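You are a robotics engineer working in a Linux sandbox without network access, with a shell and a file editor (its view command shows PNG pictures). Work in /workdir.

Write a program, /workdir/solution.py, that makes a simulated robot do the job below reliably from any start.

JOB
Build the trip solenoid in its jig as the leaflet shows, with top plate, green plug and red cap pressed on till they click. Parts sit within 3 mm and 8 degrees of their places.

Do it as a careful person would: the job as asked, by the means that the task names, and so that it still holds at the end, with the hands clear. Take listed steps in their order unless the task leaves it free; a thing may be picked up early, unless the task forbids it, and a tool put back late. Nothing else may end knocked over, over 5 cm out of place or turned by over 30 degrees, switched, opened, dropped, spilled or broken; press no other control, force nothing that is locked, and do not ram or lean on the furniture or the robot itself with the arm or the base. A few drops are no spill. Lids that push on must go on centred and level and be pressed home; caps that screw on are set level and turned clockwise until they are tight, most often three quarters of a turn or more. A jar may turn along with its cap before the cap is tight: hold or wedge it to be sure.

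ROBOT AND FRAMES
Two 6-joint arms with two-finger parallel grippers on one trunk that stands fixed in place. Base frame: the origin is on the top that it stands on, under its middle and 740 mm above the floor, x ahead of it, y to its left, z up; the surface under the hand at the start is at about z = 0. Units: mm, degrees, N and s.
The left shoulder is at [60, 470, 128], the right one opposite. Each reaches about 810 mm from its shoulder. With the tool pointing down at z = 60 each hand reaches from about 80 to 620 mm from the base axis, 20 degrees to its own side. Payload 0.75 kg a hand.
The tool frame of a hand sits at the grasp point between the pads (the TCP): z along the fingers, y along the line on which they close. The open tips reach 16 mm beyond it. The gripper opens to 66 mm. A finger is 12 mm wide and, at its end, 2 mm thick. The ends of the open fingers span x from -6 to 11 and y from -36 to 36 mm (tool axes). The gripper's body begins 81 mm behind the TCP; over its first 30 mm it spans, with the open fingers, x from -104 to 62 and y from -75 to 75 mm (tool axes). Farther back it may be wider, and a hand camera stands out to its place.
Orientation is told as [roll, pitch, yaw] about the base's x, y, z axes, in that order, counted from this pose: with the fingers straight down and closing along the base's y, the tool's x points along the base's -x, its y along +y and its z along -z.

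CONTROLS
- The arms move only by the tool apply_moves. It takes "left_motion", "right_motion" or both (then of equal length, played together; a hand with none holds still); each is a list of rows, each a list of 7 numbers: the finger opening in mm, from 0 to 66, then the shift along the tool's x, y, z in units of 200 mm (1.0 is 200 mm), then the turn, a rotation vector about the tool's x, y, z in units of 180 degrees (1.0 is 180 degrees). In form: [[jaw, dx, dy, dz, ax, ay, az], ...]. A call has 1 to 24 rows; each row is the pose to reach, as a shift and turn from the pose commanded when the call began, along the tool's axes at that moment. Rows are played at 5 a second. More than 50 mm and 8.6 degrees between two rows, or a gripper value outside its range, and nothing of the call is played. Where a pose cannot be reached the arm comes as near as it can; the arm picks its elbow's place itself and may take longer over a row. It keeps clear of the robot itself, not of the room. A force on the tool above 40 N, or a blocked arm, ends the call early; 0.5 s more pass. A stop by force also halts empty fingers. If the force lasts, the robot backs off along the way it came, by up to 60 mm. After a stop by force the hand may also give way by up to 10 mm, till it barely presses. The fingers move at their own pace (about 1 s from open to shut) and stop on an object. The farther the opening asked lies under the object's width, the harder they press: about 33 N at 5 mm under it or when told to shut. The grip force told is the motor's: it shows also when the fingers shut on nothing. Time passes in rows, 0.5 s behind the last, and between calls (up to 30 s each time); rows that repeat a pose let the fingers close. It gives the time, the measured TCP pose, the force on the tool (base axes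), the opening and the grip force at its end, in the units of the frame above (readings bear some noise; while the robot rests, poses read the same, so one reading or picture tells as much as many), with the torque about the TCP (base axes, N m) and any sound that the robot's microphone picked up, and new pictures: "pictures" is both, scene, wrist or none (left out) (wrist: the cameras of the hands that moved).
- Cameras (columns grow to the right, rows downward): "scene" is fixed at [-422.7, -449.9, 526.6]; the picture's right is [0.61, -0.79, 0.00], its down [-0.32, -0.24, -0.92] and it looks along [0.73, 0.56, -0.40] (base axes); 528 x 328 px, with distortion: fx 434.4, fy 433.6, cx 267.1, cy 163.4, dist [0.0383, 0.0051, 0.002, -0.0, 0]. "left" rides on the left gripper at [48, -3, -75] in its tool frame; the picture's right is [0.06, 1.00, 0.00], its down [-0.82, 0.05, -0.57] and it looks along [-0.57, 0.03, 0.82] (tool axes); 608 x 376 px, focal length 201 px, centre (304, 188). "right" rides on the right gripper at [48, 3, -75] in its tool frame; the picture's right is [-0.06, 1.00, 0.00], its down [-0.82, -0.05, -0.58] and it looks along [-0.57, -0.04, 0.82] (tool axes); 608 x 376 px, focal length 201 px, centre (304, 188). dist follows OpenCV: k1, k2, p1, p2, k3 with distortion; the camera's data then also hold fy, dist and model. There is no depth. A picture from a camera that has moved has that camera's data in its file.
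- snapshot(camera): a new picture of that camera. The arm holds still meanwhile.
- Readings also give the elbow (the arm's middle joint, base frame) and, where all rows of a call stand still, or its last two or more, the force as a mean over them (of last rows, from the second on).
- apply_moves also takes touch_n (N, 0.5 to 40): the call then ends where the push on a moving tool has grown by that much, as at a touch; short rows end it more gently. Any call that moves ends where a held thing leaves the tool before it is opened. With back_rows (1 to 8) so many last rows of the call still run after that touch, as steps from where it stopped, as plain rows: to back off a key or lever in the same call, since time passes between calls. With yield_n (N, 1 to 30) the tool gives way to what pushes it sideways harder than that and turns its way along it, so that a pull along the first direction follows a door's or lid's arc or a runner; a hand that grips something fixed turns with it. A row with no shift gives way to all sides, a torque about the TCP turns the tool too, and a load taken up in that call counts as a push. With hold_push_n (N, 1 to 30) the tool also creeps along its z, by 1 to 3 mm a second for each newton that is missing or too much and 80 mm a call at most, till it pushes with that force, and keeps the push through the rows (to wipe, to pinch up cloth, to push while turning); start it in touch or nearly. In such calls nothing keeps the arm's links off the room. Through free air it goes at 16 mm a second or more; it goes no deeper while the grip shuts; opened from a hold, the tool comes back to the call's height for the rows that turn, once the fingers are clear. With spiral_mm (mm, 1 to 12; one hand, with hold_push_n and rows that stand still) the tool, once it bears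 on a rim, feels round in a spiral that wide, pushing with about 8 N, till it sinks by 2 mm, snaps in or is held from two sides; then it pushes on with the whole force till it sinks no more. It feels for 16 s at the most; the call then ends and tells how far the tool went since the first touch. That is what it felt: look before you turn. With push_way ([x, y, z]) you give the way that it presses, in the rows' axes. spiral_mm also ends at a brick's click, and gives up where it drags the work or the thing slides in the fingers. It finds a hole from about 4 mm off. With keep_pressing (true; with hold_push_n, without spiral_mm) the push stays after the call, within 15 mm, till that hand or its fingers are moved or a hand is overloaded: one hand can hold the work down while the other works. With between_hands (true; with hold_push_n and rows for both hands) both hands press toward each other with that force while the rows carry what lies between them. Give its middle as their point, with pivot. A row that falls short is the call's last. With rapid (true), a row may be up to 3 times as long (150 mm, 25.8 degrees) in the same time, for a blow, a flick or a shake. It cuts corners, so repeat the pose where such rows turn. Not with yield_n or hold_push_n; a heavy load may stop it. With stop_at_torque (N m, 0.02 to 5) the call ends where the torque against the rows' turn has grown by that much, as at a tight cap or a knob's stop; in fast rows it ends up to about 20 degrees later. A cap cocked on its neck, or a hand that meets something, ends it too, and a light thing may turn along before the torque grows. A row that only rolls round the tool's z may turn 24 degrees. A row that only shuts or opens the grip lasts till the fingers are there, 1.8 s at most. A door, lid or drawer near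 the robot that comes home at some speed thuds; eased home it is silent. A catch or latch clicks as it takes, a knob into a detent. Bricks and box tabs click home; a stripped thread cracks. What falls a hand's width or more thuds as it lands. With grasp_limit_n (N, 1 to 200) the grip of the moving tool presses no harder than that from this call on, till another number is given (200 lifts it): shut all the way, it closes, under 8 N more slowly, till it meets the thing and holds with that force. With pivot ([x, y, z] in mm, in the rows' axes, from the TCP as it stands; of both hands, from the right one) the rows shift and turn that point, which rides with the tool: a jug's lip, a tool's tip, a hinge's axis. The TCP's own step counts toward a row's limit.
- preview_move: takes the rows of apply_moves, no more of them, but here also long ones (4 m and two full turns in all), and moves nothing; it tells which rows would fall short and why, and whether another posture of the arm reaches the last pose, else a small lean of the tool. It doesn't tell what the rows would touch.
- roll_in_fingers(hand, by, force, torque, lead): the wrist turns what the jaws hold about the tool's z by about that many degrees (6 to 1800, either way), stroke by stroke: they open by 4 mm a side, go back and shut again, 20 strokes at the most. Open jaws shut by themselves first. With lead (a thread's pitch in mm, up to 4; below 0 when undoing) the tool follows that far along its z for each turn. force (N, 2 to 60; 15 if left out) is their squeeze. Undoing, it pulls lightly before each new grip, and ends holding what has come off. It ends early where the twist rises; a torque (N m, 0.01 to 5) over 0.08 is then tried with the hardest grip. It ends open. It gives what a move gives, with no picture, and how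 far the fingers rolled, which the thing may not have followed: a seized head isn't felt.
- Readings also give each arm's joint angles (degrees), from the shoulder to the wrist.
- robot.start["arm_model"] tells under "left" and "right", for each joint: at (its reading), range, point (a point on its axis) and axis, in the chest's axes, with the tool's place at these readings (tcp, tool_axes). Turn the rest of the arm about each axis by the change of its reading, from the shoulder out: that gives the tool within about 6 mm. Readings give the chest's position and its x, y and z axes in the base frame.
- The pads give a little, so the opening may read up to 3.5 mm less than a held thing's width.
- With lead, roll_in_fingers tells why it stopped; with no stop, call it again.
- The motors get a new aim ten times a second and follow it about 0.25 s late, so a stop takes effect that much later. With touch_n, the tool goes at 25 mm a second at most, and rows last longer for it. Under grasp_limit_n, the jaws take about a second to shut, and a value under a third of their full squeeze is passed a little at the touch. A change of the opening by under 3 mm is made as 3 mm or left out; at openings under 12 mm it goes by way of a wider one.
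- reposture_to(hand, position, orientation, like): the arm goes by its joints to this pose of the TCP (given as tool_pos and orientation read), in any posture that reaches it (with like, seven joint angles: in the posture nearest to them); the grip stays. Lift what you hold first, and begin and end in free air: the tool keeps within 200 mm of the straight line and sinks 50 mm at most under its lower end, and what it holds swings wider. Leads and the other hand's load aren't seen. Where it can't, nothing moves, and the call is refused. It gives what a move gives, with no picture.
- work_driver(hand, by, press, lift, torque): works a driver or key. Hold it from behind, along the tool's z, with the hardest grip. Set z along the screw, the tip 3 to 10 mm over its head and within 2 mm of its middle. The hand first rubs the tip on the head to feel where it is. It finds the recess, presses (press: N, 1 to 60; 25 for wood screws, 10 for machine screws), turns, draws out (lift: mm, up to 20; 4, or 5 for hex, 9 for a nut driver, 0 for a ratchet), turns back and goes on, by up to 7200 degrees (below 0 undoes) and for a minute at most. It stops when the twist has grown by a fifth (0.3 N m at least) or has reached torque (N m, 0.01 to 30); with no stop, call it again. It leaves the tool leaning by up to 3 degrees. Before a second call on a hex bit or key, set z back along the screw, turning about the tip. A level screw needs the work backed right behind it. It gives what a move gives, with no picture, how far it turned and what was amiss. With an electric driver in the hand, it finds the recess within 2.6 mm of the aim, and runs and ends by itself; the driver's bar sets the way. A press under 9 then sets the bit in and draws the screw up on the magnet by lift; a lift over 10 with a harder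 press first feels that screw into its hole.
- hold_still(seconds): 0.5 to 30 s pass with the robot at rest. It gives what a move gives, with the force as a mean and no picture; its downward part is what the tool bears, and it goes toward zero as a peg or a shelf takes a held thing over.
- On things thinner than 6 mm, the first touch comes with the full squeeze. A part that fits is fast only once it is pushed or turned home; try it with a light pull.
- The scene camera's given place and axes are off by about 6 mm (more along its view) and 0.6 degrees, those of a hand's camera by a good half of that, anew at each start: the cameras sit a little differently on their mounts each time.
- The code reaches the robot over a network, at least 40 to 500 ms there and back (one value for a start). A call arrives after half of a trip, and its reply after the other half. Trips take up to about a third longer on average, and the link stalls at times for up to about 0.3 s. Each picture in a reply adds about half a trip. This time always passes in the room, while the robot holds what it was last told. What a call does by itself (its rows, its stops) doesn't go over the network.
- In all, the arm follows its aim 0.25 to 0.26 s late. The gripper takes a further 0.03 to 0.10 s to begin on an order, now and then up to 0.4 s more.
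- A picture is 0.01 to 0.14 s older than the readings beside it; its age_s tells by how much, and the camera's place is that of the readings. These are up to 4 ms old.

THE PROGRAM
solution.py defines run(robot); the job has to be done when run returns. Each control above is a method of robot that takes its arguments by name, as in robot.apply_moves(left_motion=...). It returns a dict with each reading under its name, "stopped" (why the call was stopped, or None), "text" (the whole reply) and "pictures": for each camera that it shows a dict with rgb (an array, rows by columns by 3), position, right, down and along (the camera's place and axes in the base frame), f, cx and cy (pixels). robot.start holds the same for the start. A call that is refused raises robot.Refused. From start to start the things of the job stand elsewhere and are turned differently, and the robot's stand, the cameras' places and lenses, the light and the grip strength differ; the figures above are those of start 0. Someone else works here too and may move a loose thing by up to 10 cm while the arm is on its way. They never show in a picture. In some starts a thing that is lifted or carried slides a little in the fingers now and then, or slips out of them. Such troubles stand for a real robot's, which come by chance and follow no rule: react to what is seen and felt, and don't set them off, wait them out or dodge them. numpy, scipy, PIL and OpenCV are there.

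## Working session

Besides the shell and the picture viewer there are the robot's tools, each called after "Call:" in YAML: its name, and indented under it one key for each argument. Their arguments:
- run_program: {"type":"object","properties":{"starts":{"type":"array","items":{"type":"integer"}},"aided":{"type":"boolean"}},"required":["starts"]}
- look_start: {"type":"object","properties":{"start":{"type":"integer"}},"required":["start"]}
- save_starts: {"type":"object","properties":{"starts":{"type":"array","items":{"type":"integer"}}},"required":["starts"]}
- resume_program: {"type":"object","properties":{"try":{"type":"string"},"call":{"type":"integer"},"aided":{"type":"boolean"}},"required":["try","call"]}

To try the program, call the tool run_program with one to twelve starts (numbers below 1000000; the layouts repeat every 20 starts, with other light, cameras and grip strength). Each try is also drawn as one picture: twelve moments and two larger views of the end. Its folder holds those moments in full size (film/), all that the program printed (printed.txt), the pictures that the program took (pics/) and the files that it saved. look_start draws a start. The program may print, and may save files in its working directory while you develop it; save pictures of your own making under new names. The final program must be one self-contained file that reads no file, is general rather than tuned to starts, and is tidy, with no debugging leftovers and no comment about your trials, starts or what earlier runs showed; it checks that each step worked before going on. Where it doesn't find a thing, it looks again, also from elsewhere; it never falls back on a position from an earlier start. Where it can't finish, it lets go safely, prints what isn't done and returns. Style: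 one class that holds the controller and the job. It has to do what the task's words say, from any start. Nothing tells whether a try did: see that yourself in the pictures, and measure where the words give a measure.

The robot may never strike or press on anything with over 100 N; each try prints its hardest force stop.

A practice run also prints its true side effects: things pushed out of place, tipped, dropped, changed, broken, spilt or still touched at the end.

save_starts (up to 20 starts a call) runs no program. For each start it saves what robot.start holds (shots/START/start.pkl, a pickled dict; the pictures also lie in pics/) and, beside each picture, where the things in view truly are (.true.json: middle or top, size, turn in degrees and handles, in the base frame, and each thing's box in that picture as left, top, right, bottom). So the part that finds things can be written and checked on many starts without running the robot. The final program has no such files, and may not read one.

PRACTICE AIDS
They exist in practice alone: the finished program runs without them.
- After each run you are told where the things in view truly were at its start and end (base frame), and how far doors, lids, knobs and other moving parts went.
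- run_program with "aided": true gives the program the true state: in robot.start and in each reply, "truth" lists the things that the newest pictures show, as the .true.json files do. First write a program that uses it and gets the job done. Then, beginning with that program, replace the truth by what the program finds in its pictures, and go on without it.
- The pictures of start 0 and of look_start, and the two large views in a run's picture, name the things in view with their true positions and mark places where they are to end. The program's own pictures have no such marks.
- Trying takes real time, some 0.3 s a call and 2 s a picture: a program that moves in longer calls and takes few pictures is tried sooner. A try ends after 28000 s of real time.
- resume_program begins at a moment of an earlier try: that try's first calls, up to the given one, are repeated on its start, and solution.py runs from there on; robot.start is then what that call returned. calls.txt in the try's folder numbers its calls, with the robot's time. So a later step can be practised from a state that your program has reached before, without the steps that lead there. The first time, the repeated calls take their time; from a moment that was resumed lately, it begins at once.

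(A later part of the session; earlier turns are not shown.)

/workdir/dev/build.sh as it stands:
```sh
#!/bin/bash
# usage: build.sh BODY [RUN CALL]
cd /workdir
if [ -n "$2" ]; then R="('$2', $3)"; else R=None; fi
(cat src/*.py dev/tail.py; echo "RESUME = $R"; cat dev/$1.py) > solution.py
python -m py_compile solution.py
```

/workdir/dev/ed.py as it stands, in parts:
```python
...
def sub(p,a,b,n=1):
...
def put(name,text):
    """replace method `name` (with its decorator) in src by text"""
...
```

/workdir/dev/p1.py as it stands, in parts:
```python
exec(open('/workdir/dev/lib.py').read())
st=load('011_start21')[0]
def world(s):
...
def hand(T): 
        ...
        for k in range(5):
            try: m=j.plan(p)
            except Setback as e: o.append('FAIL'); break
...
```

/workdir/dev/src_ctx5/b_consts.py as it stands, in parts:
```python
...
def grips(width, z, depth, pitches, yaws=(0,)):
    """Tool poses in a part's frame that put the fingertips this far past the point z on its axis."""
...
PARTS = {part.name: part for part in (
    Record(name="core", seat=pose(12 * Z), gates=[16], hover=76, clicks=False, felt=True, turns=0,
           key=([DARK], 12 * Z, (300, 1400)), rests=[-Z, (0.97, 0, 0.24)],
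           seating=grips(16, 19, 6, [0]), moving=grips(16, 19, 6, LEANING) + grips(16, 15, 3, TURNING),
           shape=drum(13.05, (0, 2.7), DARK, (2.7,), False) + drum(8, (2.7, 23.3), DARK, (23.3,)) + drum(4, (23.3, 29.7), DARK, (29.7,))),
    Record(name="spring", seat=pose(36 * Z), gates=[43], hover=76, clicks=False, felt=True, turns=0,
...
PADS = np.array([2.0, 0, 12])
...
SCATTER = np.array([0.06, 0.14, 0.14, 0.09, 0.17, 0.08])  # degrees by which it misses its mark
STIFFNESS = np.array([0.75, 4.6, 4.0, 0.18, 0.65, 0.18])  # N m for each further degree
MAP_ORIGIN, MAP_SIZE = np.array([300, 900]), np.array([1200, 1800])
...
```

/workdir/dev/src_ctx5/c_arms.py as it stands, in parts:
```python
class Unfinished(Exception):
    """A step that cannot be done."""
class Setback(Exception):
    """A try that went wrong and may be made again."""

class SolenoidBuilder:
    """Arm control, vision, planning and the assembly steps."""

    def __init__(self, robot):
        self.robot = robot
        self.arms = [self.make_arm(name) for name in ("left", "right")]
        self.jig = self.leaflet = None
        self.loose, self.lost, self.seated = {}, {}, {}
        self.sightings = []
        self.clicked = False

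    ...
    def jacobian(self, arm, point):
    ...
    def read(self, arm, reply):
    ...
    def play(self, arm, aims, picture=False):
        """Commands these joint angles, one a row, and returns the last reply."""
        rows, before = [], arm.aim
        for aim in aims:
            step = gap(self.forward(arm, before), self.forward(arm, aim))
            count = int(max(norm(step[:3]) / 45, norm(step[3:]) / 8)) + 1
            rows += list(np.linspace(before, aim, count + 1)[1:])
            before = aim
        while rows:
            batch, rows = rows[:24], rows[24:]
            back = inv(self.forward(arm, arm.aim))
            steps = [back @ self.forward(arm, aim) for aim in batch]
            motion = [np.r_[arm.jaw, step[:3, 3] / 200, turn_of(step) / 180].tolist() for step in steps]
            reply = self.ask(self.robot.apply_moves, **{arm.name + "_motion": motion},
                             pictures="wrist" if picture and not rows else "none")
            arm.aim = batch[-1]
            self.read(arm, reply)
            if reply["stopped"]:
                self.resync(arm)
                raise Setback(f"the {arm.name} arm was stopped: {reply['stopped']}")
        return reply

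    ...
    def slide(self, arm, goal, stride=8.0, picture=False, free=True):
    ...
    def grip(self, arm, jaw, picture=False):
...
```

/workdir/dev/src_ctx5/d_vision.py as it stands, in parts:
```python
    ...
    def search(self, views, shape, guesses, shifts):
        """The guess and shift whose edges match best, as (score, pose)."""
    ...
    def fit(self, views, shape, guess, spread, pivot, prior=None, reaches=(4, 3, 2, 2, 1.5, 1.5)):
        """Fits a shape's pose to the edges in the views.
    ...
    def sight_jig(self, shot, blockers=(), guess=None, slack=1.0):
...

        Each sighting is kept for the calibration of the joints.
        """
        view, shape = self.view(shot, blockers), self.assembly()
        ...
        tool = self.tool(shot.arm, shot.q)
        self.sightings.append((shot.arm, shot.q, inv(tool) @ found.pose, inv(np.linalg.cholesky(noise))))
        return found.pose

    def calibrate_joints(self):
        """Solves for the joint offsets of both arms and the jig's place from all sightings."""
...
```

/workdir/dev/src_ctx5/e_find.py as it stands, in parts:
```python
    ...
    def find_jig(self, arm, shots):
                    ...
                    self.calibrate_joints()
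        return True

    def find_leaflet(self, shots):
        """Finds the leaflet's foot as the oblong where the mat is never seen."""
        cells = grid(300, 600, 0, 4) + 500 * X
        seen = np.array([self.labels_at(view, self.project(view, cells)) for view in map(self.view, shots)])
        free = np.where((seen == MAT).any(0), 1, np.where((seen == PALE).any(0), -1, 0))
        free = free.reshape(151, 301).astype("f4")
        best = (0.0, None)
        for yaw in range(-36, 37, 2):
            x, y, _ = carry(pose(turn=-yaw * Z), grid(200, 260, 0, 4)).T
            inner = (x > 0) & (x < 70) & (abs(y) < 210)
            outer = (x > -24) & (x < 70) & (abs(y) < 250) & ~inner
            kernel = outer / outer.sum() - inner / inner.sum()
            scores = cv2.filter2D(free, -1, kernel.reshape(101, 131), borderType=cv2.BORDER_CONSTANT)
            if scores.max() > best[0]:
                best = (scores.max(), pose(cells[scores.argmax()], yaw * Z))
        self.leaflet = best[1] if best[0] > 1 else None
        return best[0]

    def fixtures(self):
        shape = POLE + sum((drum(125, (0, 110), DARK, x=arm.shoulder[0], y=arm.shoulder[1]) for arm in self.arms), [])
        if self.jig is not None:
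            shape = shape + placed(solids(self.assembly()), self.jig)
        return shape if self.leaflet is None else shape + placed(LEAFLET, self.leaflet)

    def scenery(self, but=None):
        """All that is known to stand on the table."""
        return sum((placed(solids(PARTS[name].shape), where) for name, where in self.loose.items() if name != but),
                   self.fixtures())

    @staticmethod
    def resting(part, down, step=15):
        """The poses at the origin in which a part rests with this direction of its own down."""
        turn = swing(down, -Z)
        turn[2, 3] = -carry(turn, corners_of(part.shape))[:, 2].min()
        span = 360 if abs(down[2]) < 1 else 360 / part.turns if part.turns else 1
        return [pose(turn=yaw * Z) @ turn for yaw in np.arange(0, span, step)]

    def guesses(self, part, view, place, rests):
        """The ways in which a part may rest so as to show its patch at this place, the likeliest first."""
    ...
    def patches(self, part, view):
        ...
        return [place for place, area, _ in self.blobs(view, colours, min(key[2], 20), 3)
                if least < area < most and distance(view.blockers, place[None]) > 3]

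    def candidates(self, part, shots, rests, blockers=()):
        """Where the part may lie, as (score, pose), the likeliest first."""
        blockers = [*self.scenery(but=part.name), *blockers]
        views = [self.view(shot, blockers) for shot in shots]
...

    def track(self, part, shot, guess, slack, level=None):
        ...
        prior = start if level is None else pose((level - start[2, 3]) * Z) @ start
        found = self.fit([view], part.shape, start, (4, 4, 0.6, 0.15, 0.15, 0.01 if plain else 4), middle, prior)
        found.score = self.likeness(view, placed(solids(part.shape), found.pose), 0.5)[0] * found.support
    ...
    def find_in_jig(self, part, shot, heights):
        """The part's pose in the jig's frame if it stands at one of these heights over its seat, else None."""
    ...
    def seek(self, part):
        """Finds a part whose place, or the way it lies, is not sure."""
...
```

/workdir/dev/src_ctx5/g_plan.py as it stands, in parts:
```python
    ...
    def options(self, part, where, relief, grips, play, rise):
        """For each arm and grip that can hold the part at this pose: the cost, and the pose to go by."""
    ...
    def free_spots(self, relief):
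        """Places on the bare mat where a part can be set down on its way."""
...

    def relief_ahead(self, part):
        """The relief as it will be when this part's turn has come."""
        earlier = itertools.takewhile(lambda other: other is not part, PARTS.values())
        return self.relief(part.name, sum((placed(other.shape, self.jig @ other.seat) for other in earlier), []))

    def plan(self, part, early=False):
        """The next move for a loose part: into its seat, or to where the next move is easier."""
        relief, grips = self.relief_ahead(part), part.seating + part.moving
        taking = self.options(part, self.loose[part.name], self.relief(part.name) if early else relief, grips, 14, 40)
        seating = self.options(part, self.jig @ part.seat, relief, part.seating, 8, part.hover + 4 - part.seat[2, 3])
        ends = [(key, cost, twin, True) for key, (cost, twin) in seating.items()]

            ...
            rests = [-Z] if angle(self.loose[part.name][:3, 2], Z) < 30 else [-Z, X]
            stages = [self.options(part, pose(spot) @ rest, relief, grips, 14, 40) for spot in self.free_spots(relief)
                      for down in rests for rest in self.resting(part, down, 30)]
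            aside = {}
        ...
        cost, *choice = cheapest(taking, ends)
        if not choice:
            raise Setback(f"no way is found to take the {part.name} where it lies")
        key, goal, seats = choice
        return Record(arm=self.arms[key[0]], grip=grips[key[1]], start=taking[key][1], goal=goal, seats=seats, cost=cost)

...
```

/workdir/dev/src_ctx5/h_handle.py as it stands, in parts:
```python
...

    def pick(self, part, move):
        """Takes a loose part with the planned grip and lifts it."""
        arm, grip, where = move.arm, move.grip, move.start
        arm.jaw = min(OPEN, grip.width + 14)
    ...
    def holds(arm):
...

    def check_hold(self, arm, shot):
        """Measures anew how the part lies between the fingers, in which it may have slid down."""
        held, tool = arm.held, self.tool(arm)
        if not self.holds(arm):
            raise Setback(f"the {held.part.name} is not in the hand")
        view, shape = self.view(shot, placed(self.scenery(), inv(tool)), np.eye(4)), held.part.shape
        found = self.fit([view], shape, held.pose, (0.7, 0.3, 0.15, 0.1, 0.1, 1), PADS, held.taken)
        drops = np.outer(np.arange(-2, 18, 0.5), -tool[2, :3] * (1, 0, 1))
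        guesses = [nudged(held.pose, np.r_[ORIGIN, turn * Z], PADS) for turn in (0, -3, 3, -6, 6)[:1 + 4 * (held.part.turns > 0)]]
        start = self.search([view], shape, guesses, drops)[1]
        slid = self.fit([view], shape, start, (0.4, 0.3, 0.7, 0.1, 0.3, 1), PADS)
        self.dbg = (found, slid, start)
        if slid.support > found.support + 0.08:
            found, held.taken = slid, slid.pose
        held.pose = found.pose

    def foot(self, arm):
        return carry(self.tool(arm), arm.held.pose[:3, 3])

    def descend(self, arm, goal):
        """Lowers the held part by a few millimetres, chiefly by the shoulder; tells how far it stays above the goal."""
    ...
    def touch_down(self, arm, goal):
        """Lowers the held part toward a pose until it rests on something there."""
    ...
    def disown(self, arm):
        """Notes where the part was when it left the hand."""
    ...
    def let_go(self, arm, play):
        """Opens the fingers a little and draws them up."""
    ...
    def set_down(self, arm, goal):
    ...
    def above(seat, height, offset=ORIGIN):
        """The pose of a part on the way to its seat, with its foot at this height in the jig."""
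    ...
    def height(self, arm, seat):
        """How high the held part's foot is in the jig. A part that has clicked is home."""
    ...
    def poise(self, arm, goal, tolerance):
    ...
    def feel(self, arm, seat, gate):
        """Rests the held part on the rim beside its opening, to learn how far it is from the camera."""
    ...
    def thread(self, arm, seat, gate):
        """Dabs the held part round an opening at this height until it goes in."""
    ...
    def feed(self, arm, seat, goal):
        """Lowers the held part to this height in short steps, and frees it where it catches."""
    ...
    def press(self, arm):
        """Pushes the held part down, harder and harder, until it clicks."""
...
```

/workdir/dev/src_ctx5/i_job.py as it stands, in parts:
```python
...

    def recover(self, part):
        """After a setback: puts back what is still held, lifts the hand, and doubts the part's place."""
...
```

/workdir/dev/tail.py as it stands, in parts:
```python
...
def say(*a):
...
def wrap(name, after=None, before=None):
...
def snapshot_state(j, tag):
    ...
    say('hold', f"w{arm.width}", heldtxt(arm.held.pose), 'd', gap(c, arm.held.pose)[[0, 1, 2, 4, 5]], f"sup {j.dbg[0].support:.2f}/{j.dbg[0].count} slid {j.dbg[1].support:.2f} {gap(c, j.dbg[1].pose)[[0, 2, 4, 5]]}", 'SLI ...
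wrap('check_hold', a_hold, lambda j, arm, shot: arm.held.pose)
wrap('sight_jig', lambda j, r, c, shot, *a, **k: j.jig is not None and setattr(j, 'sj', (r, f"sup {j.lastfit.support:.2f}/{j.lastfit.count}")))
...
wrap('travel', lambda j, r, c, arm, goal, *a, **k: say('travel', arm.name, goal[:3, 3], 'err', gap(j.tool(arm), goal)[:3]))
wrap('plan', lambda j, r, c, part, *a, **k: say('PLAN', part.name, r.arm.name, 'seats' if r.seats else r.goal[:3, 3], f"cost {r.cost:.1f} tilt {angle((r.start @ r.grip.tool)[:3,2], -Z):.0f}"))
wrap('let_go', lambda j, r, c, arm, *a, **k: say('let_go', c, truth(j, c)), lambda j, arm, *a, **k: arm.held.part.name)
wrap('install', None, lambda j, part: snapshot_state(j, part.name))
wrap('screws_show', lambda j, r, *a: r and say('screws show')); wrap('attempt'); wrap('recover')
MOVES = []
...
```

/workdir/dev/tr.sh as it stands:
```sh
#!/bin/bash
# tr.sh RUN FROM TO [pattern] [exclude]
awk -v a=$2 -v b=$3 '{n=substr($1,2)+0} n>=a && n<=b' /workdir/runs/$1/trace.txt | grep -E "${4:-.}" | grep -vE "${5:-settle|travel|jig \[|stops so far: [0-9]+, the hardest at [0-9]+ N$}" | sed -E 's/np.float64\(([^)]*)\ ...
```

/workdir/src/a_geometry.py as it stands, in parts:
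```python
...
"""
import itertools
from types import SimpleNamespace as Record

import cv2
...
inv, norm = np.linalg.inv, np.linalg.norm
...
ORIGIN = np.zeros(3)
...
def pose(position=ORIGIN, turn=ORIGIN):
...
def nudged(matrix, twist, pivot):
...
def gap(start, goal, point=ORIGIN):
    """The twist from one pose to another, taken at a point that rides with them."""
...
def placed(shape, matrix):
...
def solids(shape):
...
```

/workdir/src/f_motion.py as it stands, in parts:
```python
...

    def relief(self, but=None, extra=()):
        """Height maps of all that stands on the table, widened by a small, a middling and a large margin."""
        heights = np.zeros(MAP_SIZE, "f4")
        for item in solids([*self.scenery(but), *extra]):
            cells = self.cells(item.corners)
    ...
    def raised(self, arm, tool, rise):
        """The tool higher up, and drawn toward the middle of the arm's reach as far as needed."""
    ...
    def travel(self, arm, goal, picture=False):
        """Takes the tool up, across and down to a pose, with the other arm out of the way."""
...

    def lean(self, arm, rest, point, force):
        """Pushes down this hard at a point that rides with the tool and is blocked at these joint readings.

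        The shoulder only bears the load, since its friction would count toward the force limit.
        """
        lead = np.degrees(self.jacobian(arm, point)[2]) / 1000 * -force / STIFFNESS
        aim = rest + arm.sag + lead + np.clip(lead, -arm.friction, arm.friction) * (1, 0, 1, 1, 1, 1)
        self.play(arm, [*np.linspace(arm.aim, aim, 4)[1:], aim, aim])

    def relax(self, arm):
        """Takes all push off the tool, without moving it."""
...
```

```bash
cd /workdir; W=200 dev/tr.sh 021_start7 100 143 . "settle|jig \[" | head -40; echo; W=170 dev/tr.sh 021_start7 143 165 . "settle|jig \[" | head -20; echo; W=170 dev/tr.sh 021_start5 343 362 . "settle|jig \["; python dev/p1.py
```

```text
[100] descend 21.1 to 12.9 short 6.0 xy [-1.06 -0.07 0.39 -0.05 -0.12] F [-3.1 3.9 -3.4]
[103] let_go coil truth@103 [341, 50, 40] z[16, 64] tilt0 yaw-91.0
[103] INJIG coil [-0.71 0.02 0.15 0.04 0.17 0.31] [0.56] truth@103 [341, 50, 40] z[16, 64] tilt0 yaw-91.0
[103] STATE plunger 103 t 239.1
[103] PLAN plunger left seats cost 1.6 tilt 0
[105] travel left [420.25 50.01 82. ] err [0.07 0.62 2.78]
[105] track plunger [418.35 50.94 -0.07] moved [-0.84 -0.14 -0.07 -0. ] score 0.35 sup 0.45/130 truth@105 [420, 50, 24] z[0, 48] tilt0 yaw151.0
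[106] track plunger [418.91 50.5 -0.15] moved [0.56 -0.44 -0.09 -0. ] score 0.33 sup 0.42/128 truth@106 [420, 50, 24] z[0, 48] tilt0 yaw151.0
[107] track plunger [418.16 50.99 -0.09] moved [-0.75 0.49 0.06 0. ] score 0.41 sup 0.50/129 truth@107 [420, 50, 24] z[0, 48] tilt0 yaw151.0
[109] hold w8.7 [1.35 -0.02 48.83] axis [-0.17 0.06] d [0.1 0.01 -0.01 0.01 -0. ] sup 0.68/98 slid 0.68 [0.06 0.15 0.08 -0.01] truth@109 [420, 51, 24] z[0, 48] tilt0 yaw151.0
[110] hold w8.7 [1.25 0.04 48.85] axis [-0.16 0.04] d [-0.1 0.06 0.01 -0.01 -0. ] sup 0.59/98 slid 0.59 [0.02 -0.35 -0.08 -0. ] truth@110 [421, 50, 58] z[34, 82] tilt0 yaw151.0
[111] TEXT stopped in row 4 (left hand): the held thing left the tool; the commanded pose is now the measured one
[111] play SETBACK the left arm was stopped: stopped in row 4 (left hand): the held thing left the tool; the commanded pose is now the measured one
[111] travel SETBACK the left arm was stopped: stopped in row 4 (left hand): the held thing left the tool; the commanded pose is now the measured one
[111] attempt SETBACK the left arm was stopped: stopped in row 4 (left hand): the held thing left the tool; the commanded pose is now the measured one
[115] travel left [331.75 117. 190. ] err [0.5 0.16 1.65]
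[116] travel left [313.61 85.57 190. ] err [0.06 -0.45 3.38]
[116] cand plunger [(0.73, 424, 48), (0.72, 424, 47)]
[117] travel left [377.76 93.67 117.14] err [-1.09 0.04 -0.45]
[117] EXAMINE plunger [423.69 47.73 0. ] -> [421.84 49.81 0. ] up [-0. 0. 1.] [(0.45, 0), (0.39, 90), (0.37, 90), (0.29, 90), (0.28, 90)] truth@117 [424, 49, 24] z[0, 48] tilt0 yaw143.0
[117] PLAN plunger left seats cost 1.7 tilt 0
[118] travel left [422.89 48.75 82. ] err [-0.1 0.03 -0.48]
[118] track plunger [422.22 49.75 -0.05] moved [0.38 -0.07 -0.05 0. ] score 0.42 sup 0.55/129 truth@118 [424, 49, 24] z[0, 48] tilt0 yaw143.0
[119] track plunger [423.49 49.03 -0.27] moved [1.27 -0.72 -0.22 0. ] score 0.34 sup 0.43/128 truth@119 [424, 49, 24] z[0, 48] tilt0 yaw143.0
[120] track plunger [423.45 48.82 -0.24] moved [-0.04 -0.21 0.03 -0. ] score 0.35 sup 0.43/128 truth@120 [424, 49, 24] z[0, 48] tilt0 yaw143.0
[123] hold w8.7 [1.46 0.31 47.74] axis [-0.13 -0.05] d [-0.3 0.28 0. -0.01 -0.02] sup 0.47/99 slid 0.43 [-0.27 0.93 -0.08 -0.02] truth@123 [424, 49, 24] z[0, 49] tilt0 yaw143.0
[124] hold w8.7 [1.98 0.19 47.77] axis [-0.12 -0.03] d [0.51 -0.13 0.03 -0. 0. ] sup 0.65/98 slid 0.66 [-0.03 1.37 0.08 -0. ] truth@124 [425, 49, 63] z[39, 87] tilt0 yaw143.0
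[125] travel left [348.95 47.07 127.77] err [0.3 -0.43 2.73]
[125] hold w8.7 [2.06 0.26 47.78] axis [-0.12 -0.05] d [0.08 0.07 0.01 0. -0. ] sup 0.49/99 slid 0.56 [0.32 0.93 0.13 -0.01] truth@125 [349, 51, 101] z[77, 125] tilt1 yaw128.0
[128] descend 70.8 to 60.3 short 3.6 xy [0.49 -0.35 0.27 0.17 0.08] F [2.7 -3.9 -0.7]
[129] descend 63.9 to 57.3 short 6.5 xy [0.85 -0.92 0.19 0.12 0.08] F [5.5 -8.5 6.2]
[135] FEEL plunger [0.55 -0.08 -0.99]
[136] hold w8.7 [2.52 0.26 46.79] axis [-0.12 -0.06] d [-0.09 0.08 -0. -0.01 -0. ] sup 0.48/99 slid 0.52 [-0.23 0.77 -0.08 0.01] truth@136 [349, 49, 92] z[68, 116] tilt1 yaw128.0
[137] descend 68.8 to 60.1 short -0.5 xy [-0.09 0.58 1.23 0.5 0.04] F [1.3 -0.8 -2.5]
[137] THREAD plunger 64 at 58.5 calls 2
[138] feed 53 at 53.6 calls 1 [-0.03 -0.55 -0.03 -0.13 0.07] F [1.2 -3.8 2.4]
[139] descend 54.8 to 48.6 short 4.4 xy [0.42 -0.95 0.08 -0.31 -0.02] F [5.1 -6.4 2.9]
[140] descend 53.1 to 45.6 short 7.4 xy [0.57 -0.95 0.18 -0.48 -0.11] F [-0.2 1. 1.6]
[143] let_go plunger truth@143 [350, 49, 76] z[52, 100] tilt0 yaw128.0
[143] INJIG plunger [-0.04 -0.08 0. 0.29 0.16 0.02] [0.61] truth@143 [350, 49, 76] z[52, 100] tilt0 yaw128.0

[143] let_go plunger truth@143 [350, 49, 76] z[52, 100] tilt0 yaw128.0
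[143] INJIG plunger [-0.04 -0.08 0. 0.29 0.16 0.02] [0.61] truth@143 [350, 49, 76] z[52, 100] tilt0 yaw128.0
[143] STATE plate 143 t 322.7
[143] PLAN plate right [190. 0. 0.05] cost 7.0 tilt 0
[145] travel right [373.39 -103.32 78. ] err [4.93 1.11 9.73]
[145] track plate [373.77 -100.67 2.2 ] moved [1.14 3.95 2.15 4.28] score 0.83 sup 0.89/374 truth@145 [375, -103, 8] z[0, 16] tilt0 yaw34.0
[146] track plate [373.33 -101.17 3.45] moved [-0.44 -0.5 1.25 -0.03] score 0.79 sup 0.84/374 truth@146 [375, -103, 8] z[0, 16] tilt0 yaw34.0
[147] track plate [373.24 -100.67 3.39] moved [-0.09 0.5 -0.06 0.28] score 0.80 sup 0.87/356 truth@147 [375, -103, 8] z[0, 16] tilt0 yaw34.0
[149] hold w25.5 [0.66 -0.1 26.87] axis [0.43 0.07] d [-0.11 -0.09 -0.12 -0.01 0. ] sup 0.86/338 slid 0.82 [0.18 -0.62 -0.11 0.08] truth@149 [376, -103, 8] z[0, 16] tilt0
[150] hold w25.5 [0.67 -0.14 26.82] axis [0.46 0.07] d [0.01 -0.04 -0.05 -0.02 -0.03] sup 0.81/338 slid 0.79 [0.06 -0.17 -0.14 0.01] truth@150 [374, -105, 35] z[26, 43] t
[151] travel right [189.89 0.88 81.86] err [0.27 0.05 1.94]
[151] hold w25.5 [0.86 -0.02 26.76] axis [0.43 0.06] d [0.18 0.12 -0.05 0.02 0.14] sup 0.88/338 slid 0.91 [0.26 -0.29 0.07 0.13] truth@151 [192, 1, 58] z[49, 66] tilt1 ya
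[154] descend 5.4 to -4.5 short 8.3 xy [0.93 1.59 0.55 -0.23 -0.08] F [0.6 5. 5.3]
[157] let_go plate truth@157 [193, 2, 8] z[0, 16] tilt0 yaw60.0
[157] track plate [191.19 1.56 3.08] moved [0.26 -0.02 3.03 -0.16] score 0.85 sup 0.89/391 truth@157 [193, 2, 8] z[0, 16] tilt0 yaw60.0
[157] PLAN plate left seats cost 2.0 tilt 0
[159] travel left [190.93 0.09 78. ] err [2.72 -1.51 13.16]
[159] cand plate [(0.85, 108, 41)]
[159] track plate [186.73 -0.95 0.05] moved [-4.2 -2.54 0. 13.71] score 0.00 sup 0.01/373 truth@159 [110, 46, 8] z[0, 16] tilt0 yaw59.0
[159] attempt SETBACK the plate is not where it was

[344] let_go plate truth@344 [300, 100, 73] z[65, 81] tilt0 yaw90.0
[344] STATE plug 344 t 716.8
[345] travel left [301.91 -102.93 47.84] err [-0.14 -0.45 3.18]
[348] travel right [303.48 -214.61 47.84] err [2. 0.72 4.24]
[348] EXAMINE plug [288.3 -163.77 6.5 ] -> [292.09 -153.31 6.5 ] up [0.68 -0.73 -0. ] [(0.89, 0), (0.89, 1), (0.88, 1), (0.83, 2), (0.79, 91)] truth@348 [299, -223, 7] z[
[348] PLAN plug right [240. -100. 0.05] cost 10.9 tilt 50
[349] travel right [307.69 -170.09 72.28] err [1.63 -0.23 2.1 ]
[349] track plug [289.09 -151.31 6.5 ] moved [-3. 2. 0. 0.] score 0.00 sup 0.00/115 truth@349 [299, -223, 7] z[0, 13] tilt90 yaw12.0
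[349] attempt SETBACK the plug is not where it was
[353] travel right [303.48 -214.61 47.84] err [-0.58 -0.57 -2.06]
[353] EXAMINE plug [292.09 -153.31 6.5 ] -> None [] truth@353 [299, -223, 7] z[0, 13] tilt90 yaw12.0
[355] travel right [212.04 -86.14 190. ] err [-0.89 -0.08 1.28]
[356] travel right [256.35 -251.51 190. ] err [-0.45 0.32 -2.91]
[356] cand plug [(0.89, 284, -224), (0.88, 285, -227)]
[357] travel right [279.01 -260.26 47.84] err [0.24 -0.36 0.12]
[357] screws show
[357] EXAMINE plug [284.04 -224.34 6.5 ] -> [291.73 -212.3 6.5 ] up [0.22 -0.98 -0. ] [(0.74, 0), (0.63, 180), (0.62, 180), (0.58, 90), (0.58, 179)] truth@357 [299, -223,
[357] PLAN plug right [240. -100. 0.05] cost 11.1 tilt 50
[358] travel right [296.71 -234.66 72.28] err [2.1 -1.07 0.71]
[358] track plug [290.29 -209.83 5.62] moved [-1.44 2.47 -0.88 -0.98] score 0.53 sup 0.63/115 truth@358 [299, -223, 7] z[0, 13] tilt90 yaw12.0
[359] track plug [289.79 -208.22 6.08] moved [-0.5 1.61 0.46 0.46] score 0.64 sup 0.76/114 truth@359 [299, -223, 7] z[0, 13] tilt90 yaw12.0
[360] track plug [289.62 -208.27 6.87] moved [-0.18 -0.05 0.78 -0.11] score 0.67 sup 0.81/114 truth@360 [299, -223, 7] z[0, 13] tilt90 yaw12.0
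[362] hold w21.3 [-6.22 0.24 24.94] axis [36.61 -0.61] d [-0.03 0.17 0.01 0.01 -0.51] sup 0.70/111 slid 0.69 [-0.06 0.12 0.06 -0.43] truth@362 [299, -223, 7] z[0, 13] til
0 core l0[-90](4) | sprin r0(6)>l0[-90](1) | coil l0[-90](2) | plung r0(7)>l0[-60](2) | plate r0(7)>l0[-60](2) | plug r0(17)>r40(12)>l25[-0](6) | cap r0(7)>l0[-75](2) 5s
1 core r0[90](4) | sprin r20(7)>r0[90](1) | coil r0[90](2) | plung l20(7)>r0[60](2) | plate l0(7)>r0[60](2) | plug r0(17)>r50(12)>l25[-0](6) | cap r0[75](2) 4s
2 core r0[90](4) | sprin r0[90](1) | coil l0[-90](2) | plung l0[-75](2) | plate r0[120](2) | plug r40(13)>l25[-0](6) | cap r0[75](2) 1s
3 core l0[-90](4) | sprin l0[-90](2) | coil l0[-90](2) | plung l0[-60](2) | plate r0(7)>l0[-30](2) | plug r40(14)>l25[-0](6) | cap l0[-75](2) 2s
4 core l0[-90](4) | sprin l0[-90](1) | coil l0[-90](2) | plung r0[-165](4) | plate r0[180](5) | plug l20(18)>r40(12)>l25[-0](6) | cap FAIL 3s
5 core l0[-90](4) | sprin l0[-90](2) | coil l0[-90](2) | plung r0(7)>l0[-60](2) | plate r0(7)>l0[-60](2) | plug r50(12)>l25[-0](6) | cap r0(7)>l0[-75](2) 3s
6 core l0[-90](6) | sprin l0[-90](1) | coil l0[90](3) | plung l0[-60](2) | plate r0(7)>l0[-30](2) | plug r50(16)>l25[-0](6) | cap l0[-75](2) 2s
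7 core l0[-90](4) | sprin l0[-90](1) | coil l0[90](3) | plung l0[-60](2) | plate r0(7)>l0[-60](2) | plug l20(17)>l40(12)>r25[-0](6) | cap l0[-75](4) 3s
8 core r0[90](4) | sprin l0[-90](1) | coil l0[-90](2) | plung r0[60](2) | plate r0[60](2) | plug l50(13)>r25[-0](6) | cap r0[75](2) 2s
9 core l0[-90](4) | sprin l0[-90](1) | coil l0[90](3) | plung r0(7)>l0[-60](2) | plate r0(7)>l0[-60](2) | plug r0(17)>r50(12)>l25[-0](6) | cap r0(7)>l0[-75](2) 4s
10 core l0[-90](4) | sprin l0[-90](1) | coil l0[90](3) | plung l0[-60](2) | plate l0[-90](2) | plug l40(15)>l25[-0](6) | cap r0(7)>l0[-75](2) 2s
11 core l0[-90](4) | sprin l0[-90](1) | coil l0[-90](3) | plung l0[-45](2) | plate r0(7)>l0[-60](2) | plug r50(13)>l25[-0](6) | cap l0[-75](2) 2s
12 core l0(9)>r0[90](4) | sprin r0[90](3) | coil l0(7)>r0[90](2) | plung l0(7)>r0[60](2) | plate r0[30](2) | plug r40(13)>l25[-0](6) | cap r0[75](2) 4s
13 core l0[-90](4) | sprin r0(6)>l0[-90](1) | coil l0[-90](2) | plung l0[-60](2) | plate r0(7)>l0[-60](2) | plug l20(20)>r50(12)>l25[-0](6) | cap l0[-75](2) 3s
14 core r0[90](5) | sprin r0[90](1) | coil l0(7)>r0[90](2) | plung r0[45](2) | plate r0[90](2) | plug r40(12)>r25[-0](6) | cap r0[75](2) 2s
15 core r0[90](5) | sprin l0[-90](1) | coil l0[-90](2) | plung r0[60](2) | plate r0[30](2) | plug r50(14)>l25[-0](6) | cap r0[75](2) 2s
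16 core l0[-90](4) | sprin l0[-90](1) | coil l0[-90](2) | plung l0[-45](2) | plate l0[-60](2) | plug r40(16)>l25[-0](6) | cap l0[-75](6) 2s
17 core l0[-90](5) | sprin l0[-90](1) | coil l0[-90](2) | plung l0[-60](2) | plate r0[-60](5) | plug r20(19)>r50(12)>l25[-0](6) | cap r0[-165](5) 2s
18 core l0[-90](4) | sprin l0[-90](1) | coil l0[90](3) | plung r0(7)>l0[-60](2) | plate r0(7)>l0[-30](2) | plug l40(13)>l25[-0](6) | cap r0(7)>l0[-75](2) 3s
19 core r0[90](4) | sprin r0[90](1) | coil l0(7)>r0[90](2) | plung r0[60](2) | plate r0[120](2) | plug r40(12)>r25[-0](6) | cap r0[75](2) 2s
```

```bash
cd /workdir && cat > /tmp/e.py <<'EOF'
import sys; sys.path.insert(0,'/workdir/dev')
from ed import *
sub('a_geometry','import itertools\n','import itertools\nfrom contextlib import suppress\n')
sub('b_consts','[0.75, 4.6, 4.0, 0.18, 0.65, 0.18]','[2.7, 3.8, 4.0, 0.9, 1.1, 0.22]')
sub('c_arms','''class SolenoidBuilder:''','''class Overload(Setback):
    """A move that the force limit has stopped."""


class SolenoidBuilder:''')
sub('c_arms','''                raise Setback(f"the {arm.name} arm was stopped: {reply['stopped']}")''','''                trouble = Overload if "force" in reply["stopped"] else Setback
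                raise trouble(f"the {arm.name} arm was stopped ({reply['stopped']})")''')
sub('c_arms',"self.jig = self.leaflet = None","self.jig = self.leaflet = self.subject = None")
put('lean','''
    def lean(self, arm, rest, point, force):
        """Pushes down this hard at a point that rides with the tool and is blocked at these joint readings.

        The shoulder's friction is met only by half, since it counts toward the force limit.
        """
        lead = np.degrees(self.jacobian(arm, point)[2]) / 1000 * -force / STIFFNESS
        aim = rest + arm.sag + lead + np.clip(lead, -arm.friction, arm.friction) * (1, 0.5, 1, 1, 1, 1)
        self.play(arm, [*np.linspace(arm.aim, aim, 4)[1:], aim, aim])
''')
sub('d_vision','''        self.sightings.append((shot.arm, shot.q, inv(tool) @ found.pose, inv(np.linalg.cholesky(noise))))
''','''        if all(arm is not shot.arm or abs(q - shot.q).max() > 6 for arm, q, _, _ in self.sightings):
            self.sightings.append((shot.arm, shot.q, inv(tool) @ found.pose, inv(np.linalg.cholesky(noise))))
''')
sub('d_vision','Each sighting is kept for','A sighting from a new posture is kept for')
put('scenery','''
    def scenery(self, *but):
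        """All that is known to stand on the table."""
        return sum((placed(solids(PARTS[name].shape), where) for name, where in self.loose.items() if name not in but),
                   self.fixtures())
''')
sub('e_find','scenery(but=part.name)','scenery(part.name)',0)
sub('e_find','if least < area < most and distance','if least < area < most and 45 < place[0] < 680 and distance')
sub('e_find','(4, 4, 0.6, 0.15, 0.15, 0.01 if plain else 4)','(4, 4, 2, 0.15, 0.15, 0.01 if plain else 4)')
sub('f_motion','def relief(self, but=None, extra=()):','def relief(self, but=(), extra=()):')
sub('f_motion','self.scenery(but), *extra','self.scenery(*but), *extra')
put('relief_ahead','''
    def relief_ahead(self, part):
        """The relief as it will be when this part's turn has come."""
        earlier = list(itertools.takewhile(part.name.__ne__, PARTS))
        return self.relief([*earlier, part.name],
                           sum((placed(PARTS[name].shape, self.jig @ PARTS[name].seat) for name in earlier), []))

    def hemmed(self, part):
        """Whether a loose part could not be taken once its turn has come."""
        return not self.options(part, self.loose[part.name], self.relief_ahead(part), part.seating + part.moving, 14, 40)
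''')
sub('g_plan','self.relief(part.name) if early','self.relief([part.name]) if early')
sub('g_plan','''        relief, grips = self.relief_ahead(part), part.seating + part.moving
''','''        relief, grips = self.relief_ahead(part), part.seating + part.moving
        around = self.relief([part.name])
''')
sub('g_plan','self.relief([part.name]) if early else relief, grips','around, grips')
sub('g_plan','''            stages = [self.options(part, pose(spot) @ rest, relief, grips, 14, 40) for spot in self.free_spots(relief)
''','''            stages = [self.options(part, pose(spot) @ rest, relief, grips, 14, 40) for spot in self.free_spots(around)
''')
sub('g_plan','''        if not choice:
            raise Setback(f"no way is found to take the {part.name} where it lies")
''','''        if not choice:
            return None
''')
sub('g_plan','''"""The next move for a loose part: into its seat, or to where the next move is easier."""''','''"""The next move for a loose part, if there is one: into its seat, or to where the next move is easier."""''')
sub('g_plan','return Record(arm=self.arms[key[0]], grip=grips[key[1]], start=taking[key][1], goal=goal, seats=seats, cost=cost)','''return Record(part=part, arm=self.arms[key[0]], grip=grips[key[1]], start=taking[key][1], goal=goal,
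                      seats=seats, cost=cost)''')
put('check_hold','''
    def check_hold(self, arm, shot):
        """Measures anew how the part lies between the fingers, in which it may have slid down or tipped."""
        held, tool = arm.held, self.tool(arm)
        if not self.holds(arm):
            raise Setback(f"the {held.part.name} is not in the hand")
        view, shape = self.view(shot, placed(self.scenery(), inv(tool)), np.eye(4)), held.part.shape
        found = self.fit([view], shape, held.pose, (0.7, 0.3, 0.15, 0.1, 0.1, 1), PADS, held.taken)
        drops = np.outer(np.arange(-2, 18, 0.5), -tool[2, :3] * (1, 0, 1))
        turns = [ORIGIN, *np.kron([[-2], [-1], [1], [2]], [3.5 * Y, 3 * Z])[:8 * (held.part.turns > 0)]]
        start = self.search([view], shape, [nudged(held.pose, np.r_[ORIGIN, turn], PADS) for turn in turns], drops)[1]
        slid = self.fit([view], shape, start, (0.4, 0.3, 0.7, 0.1, 1.5 if held.part.turns else 0.3, 1), PADS)
        self.dbg = (found, slid, start)
        change = gap(found.pose, slid.pose)
        if slid.support > found.support + 0.08 and (norm(change[:3]) > 1 or norm(change[3:]) > 1.5):
            found, held.taken = slid, slid.pose
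        held.pose = found.pose
''')
sub('h_handle','def pick(self, part, move):','def pick(self, move):')
sub('h_handle','arm, grip, where = move.arm, move.grip, move.start','part, arm, grip, where = move.part, move.arm, move.grip, move.start')
put('insert','''
    def work_home(self, arm, seat):
        """Takes the held part down through its openings, and presses it on if it has to click."""
        part = arm.held.part
        floor = part.seat[2, 3]
        for gate in part.gates:
            self.feed(arm, seat, gate + 3)
            self.thread(arm, seat, gate)
        self.feed(arm, seat, floor + 1)
        if not self.clicked:
            self.touch_down(arm, self.above(seat, floor))
        if self.height(arm, seat) > floor + 2.5 + 2 * part.clicks:
            raise Setback(f"the {part.name} does not go home")
        if part.clicks:
            self.press(arm)

    def insert(self, arm, goal):
        part, seat = arm.held.part, Record(jig=self.jig, pose=inv(self.jig) @ goal)
        hover = self.above(seat, part.hover, part.seat[:3, 3] * (0.2, 0.2, 0))
        if not self.aim(arm, self.travel(arm, hover @ inv(arm.held.pose), picture=True), seat):
            raise Setback("the jig is not seen well")
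        if part.felt:
            self.feel(arm, seat, part.gates[0])
        else:
            self.poise(arm, self.above(seat, part.gates[0] + 4), 1.5)
        for _ in range(4):
            with suppress(Overload):
                self.work_home(arm, seat)
                break
        else:
            raise Setback(f"the {part.name} meets too much force")
        if part.clicks:
            self.seated[part.name] = part.seat
        shot = self.let_go(arm, 8)
        if not part.clicks and self.find_in_jig(part, shot, [part.seat[2, 3]]) is None:
            raise Setback(f"the {part.name} is not seen in its seat")
        self.seated[part.name] = part.seat
''')
s=open('/workdir/src/i_job.py').read()
s=s[:s.index('    def recover(self')].rstrip('\n')+'''
        return True

    def put_back(self, arm):
        """Lifts a hand from its work, and sets what it still holds down where it was taken."""
        self.relax(arm)
        if arm.held and arm.held.part.clicks and self.clicked:
            self.seated[arm.held.part.name] = arm.held.part.seat
            self.let_go(arm, 8)
        self.grip(arm, arm.jaw)
        if arm.held and not self.holds(arm):
            self.disown(arm)
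        self.slide(arm, self.raised(arm, self.tool(arm), 30), 5, free=False)
        if arm.held:
            self.set_down(arm, arm.held.origin)

    def put_down(self, arm):
        """Lowers what a hand holds till it rests on something, and lets go of it there."""
        if arm.held:
            with suppress(Setback):
                for _ in range(25):
                    if self.descend(arm, pose(-9 * Z) @ self.tool(arm) @ arm.held.pose) > 5:
                        break
            self.let_go(arm, 14)

    def recover(self):
        """After a setback: frees the hands, and doubts the place of the part that was being handled."""
        for arm in self.arms:
            if not arm.parked:
                self.put_back(arm)
        if self.subject in self.loose:
            self.lost[self.subject] = self.loose.pop(self.subject)

    def advance(self, part, early=False):
        """Makes one move for a part, or for a neighbour that is in its way; tells if none is needed.

        Before its turn, a part is only moved from a place where it would be hemmed in later.
        """
        self.subject, self.clicked = part.name, False
        if part.name not in self.loose and part.name not in self.seated:
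            self.seek(part)
        if part.name in self.seated or (early and not self.hemmed(part)):
            return True
        self.calibrate_joints()
        gaps = {name: norm(gap(where, self.loose[part.name])[:2]) for name, where in self.loose.items()}
        moves = (self.plan(PARTS[name], early or name != part.name) for name in sorted(gaps, key=gaps.get) if gaps[name] < 110)
        move = next(filter(None, moves), None)
        if move is None:
            raise Setback(f"no way is found to take the {part.name} where it lies")
        self.subject = move.part.name
        self.pick(move)
        self.clicked = False
        (self.insert if move.seats else self.set_down)(move.arm, move.goal)
        return False

    def persist(self, step, *arguments, tries=16):
        """Repeats a step until it tells that it is through, and recovers from each setback."""
        troubled = False
        for _ in range(tries):
            try:
                if troubled:
                    self.recover()
                troubled = False
                if step(*arguments):
                    return
            except Setback as trouble:
                print(f"Trying again: {trouble}")
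                troubled = True
        raise Unfinished("too many tries have failed")

    def install(self, part):
        if part.name in self.loose and self.loose[part.name][2, 2] < 0.9:
            self.lost[part.name] = self.loose.pop(part.name)
        self.persist(self.advance, part)

    def build(self):
        try:
            if self.jig is None:
                self.persist(self.survey, tries=3)
                for part in PARTS.values():
                    with suppress(Unfinished):
                        self.persist(self.advance, part, True, tries=5)
            for part in PARTS.values():
                self.install(part)
            print("The solenoid is built.")
        except Unfinished as trouble:
            print(f"Not done, as {trouble}. Still to be put in: {', '.join(name for name in PARTS if name not in self.seated)}.")
        finally:
            for arm, step in itertools.product(self.arms, (self.put_back, self.put_down, self.park)):
                if not arm.parked:
                    with suppress(Setback):
                        step(arm)
'''
open('/workdir/src/i_job.py','w').write(s)
T='/workdir/dev/tail.py'
sub(T,"wrap('attempt')","wrap('advance')")
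sub(T,"lambda j, r, c, part, *a, **k: say('PLAN', part.name, r.arm.name,","lambda j, r, c, part, *a, **k: say('PLAN', part.name, None) if r is None else say('PLAN', part.name, r.arm.name,")
sub(T,"lambda j, part: snapshot_state(j, part.name))","lambda j, part: part.name in j.seated or snapshot_state(j, part.name))\nwrap('calibrate_joints', lambda j, r, c: len(j.seated) and say('CALIB', j.jig[:2, 3], j.arms[0].offsets, j.arms[1].offsets, len(j.sightings)))")
EOF
python /tmp/e.py && sed -i 's/try: m=j.plan(p)/m=j.plan(p)/; s/            except Setback as e: o.append(.FAIL.); break/            if m is None: o.append("FAIL"); break/' dev/p1.py && cat > /tmp/t.py <<'EOF'
__name__='x'
exec(open('/workdir/dev/p1.py').read())
for s in range(20):
    j=world(s)
    for n,p in PARTS.items():
        if n in j.loose and j.hemmed(p):
            m=j.plan(p,True); print(s,n,j.loose[n][:2,3],j.jig[:2,3],m and (m.arm.name,m.goal[:3,3],m.cost,hand(m.start@m.grip.tool)))
EOF
python /tmp/t.py; dev/build.sh body1
```

```text
4 cap [315.  45.] [250.  50.] ('left', array([290.  , 240.  ,   0.05]), np.float64(7.36108594493776), 'yaw -179 tilt 0')
```

```bash
cd /workdir && cat > /tmp/e.py <<'EOF'
import sys; sys.path.insert(0,'/workdir/dev')
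from ed import *
put('relief_ahead','''
    def relief_ahead(self, part, cleared):
        """The relief with the parts before this one in their seats, and maybe cleared off the table."""
        earlier = list(itertools.takewhile(part.name.__ne__, PARTS))
        return self.relief([part.name] + earlier * cleared,
                           sum((placed(PARTS[name].shape, self.jig @ PARTS[name].seat) for name in earlier), []))
''')
sub('g_plan','''        return not self.options(part, self.loose[part.name], self.relief_ahead(part), part.seating + part.moving, 14, 40)''','''        relief = self.relief_ahead(part, cleared=True)
        return not self.options(part, self.loose[part.name], relief, part.seating + part.moving, 14, 40)''')
sub('g_plan','''        relief, grips = self.relief_ahead(part), part.seating + part.moving
        around = self.relief([part.name])
        taking = self.options(part, self.loose[part.name], around, grips, 14, 40)''','''        relief, grips = self.relief_ahead(part, cleared=False), part.seating + part.moving
        taking = self.options(part, self.loose[part.name], self.relief([part.name]), grips, 14, 40)''')
sub('g_plan','self.free_spots(around)','self.free_spots(relief)')
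EOF
python /tmp/e.py; python /tmp/t.py; dev/build.sh body1
```

```text
4 cap [315.  45.] [250.  50.] ('left', array([290.  , 240.  ,   0.05]), np.float64(7.36108594493776), 'yaw -179 tilt 0')
```

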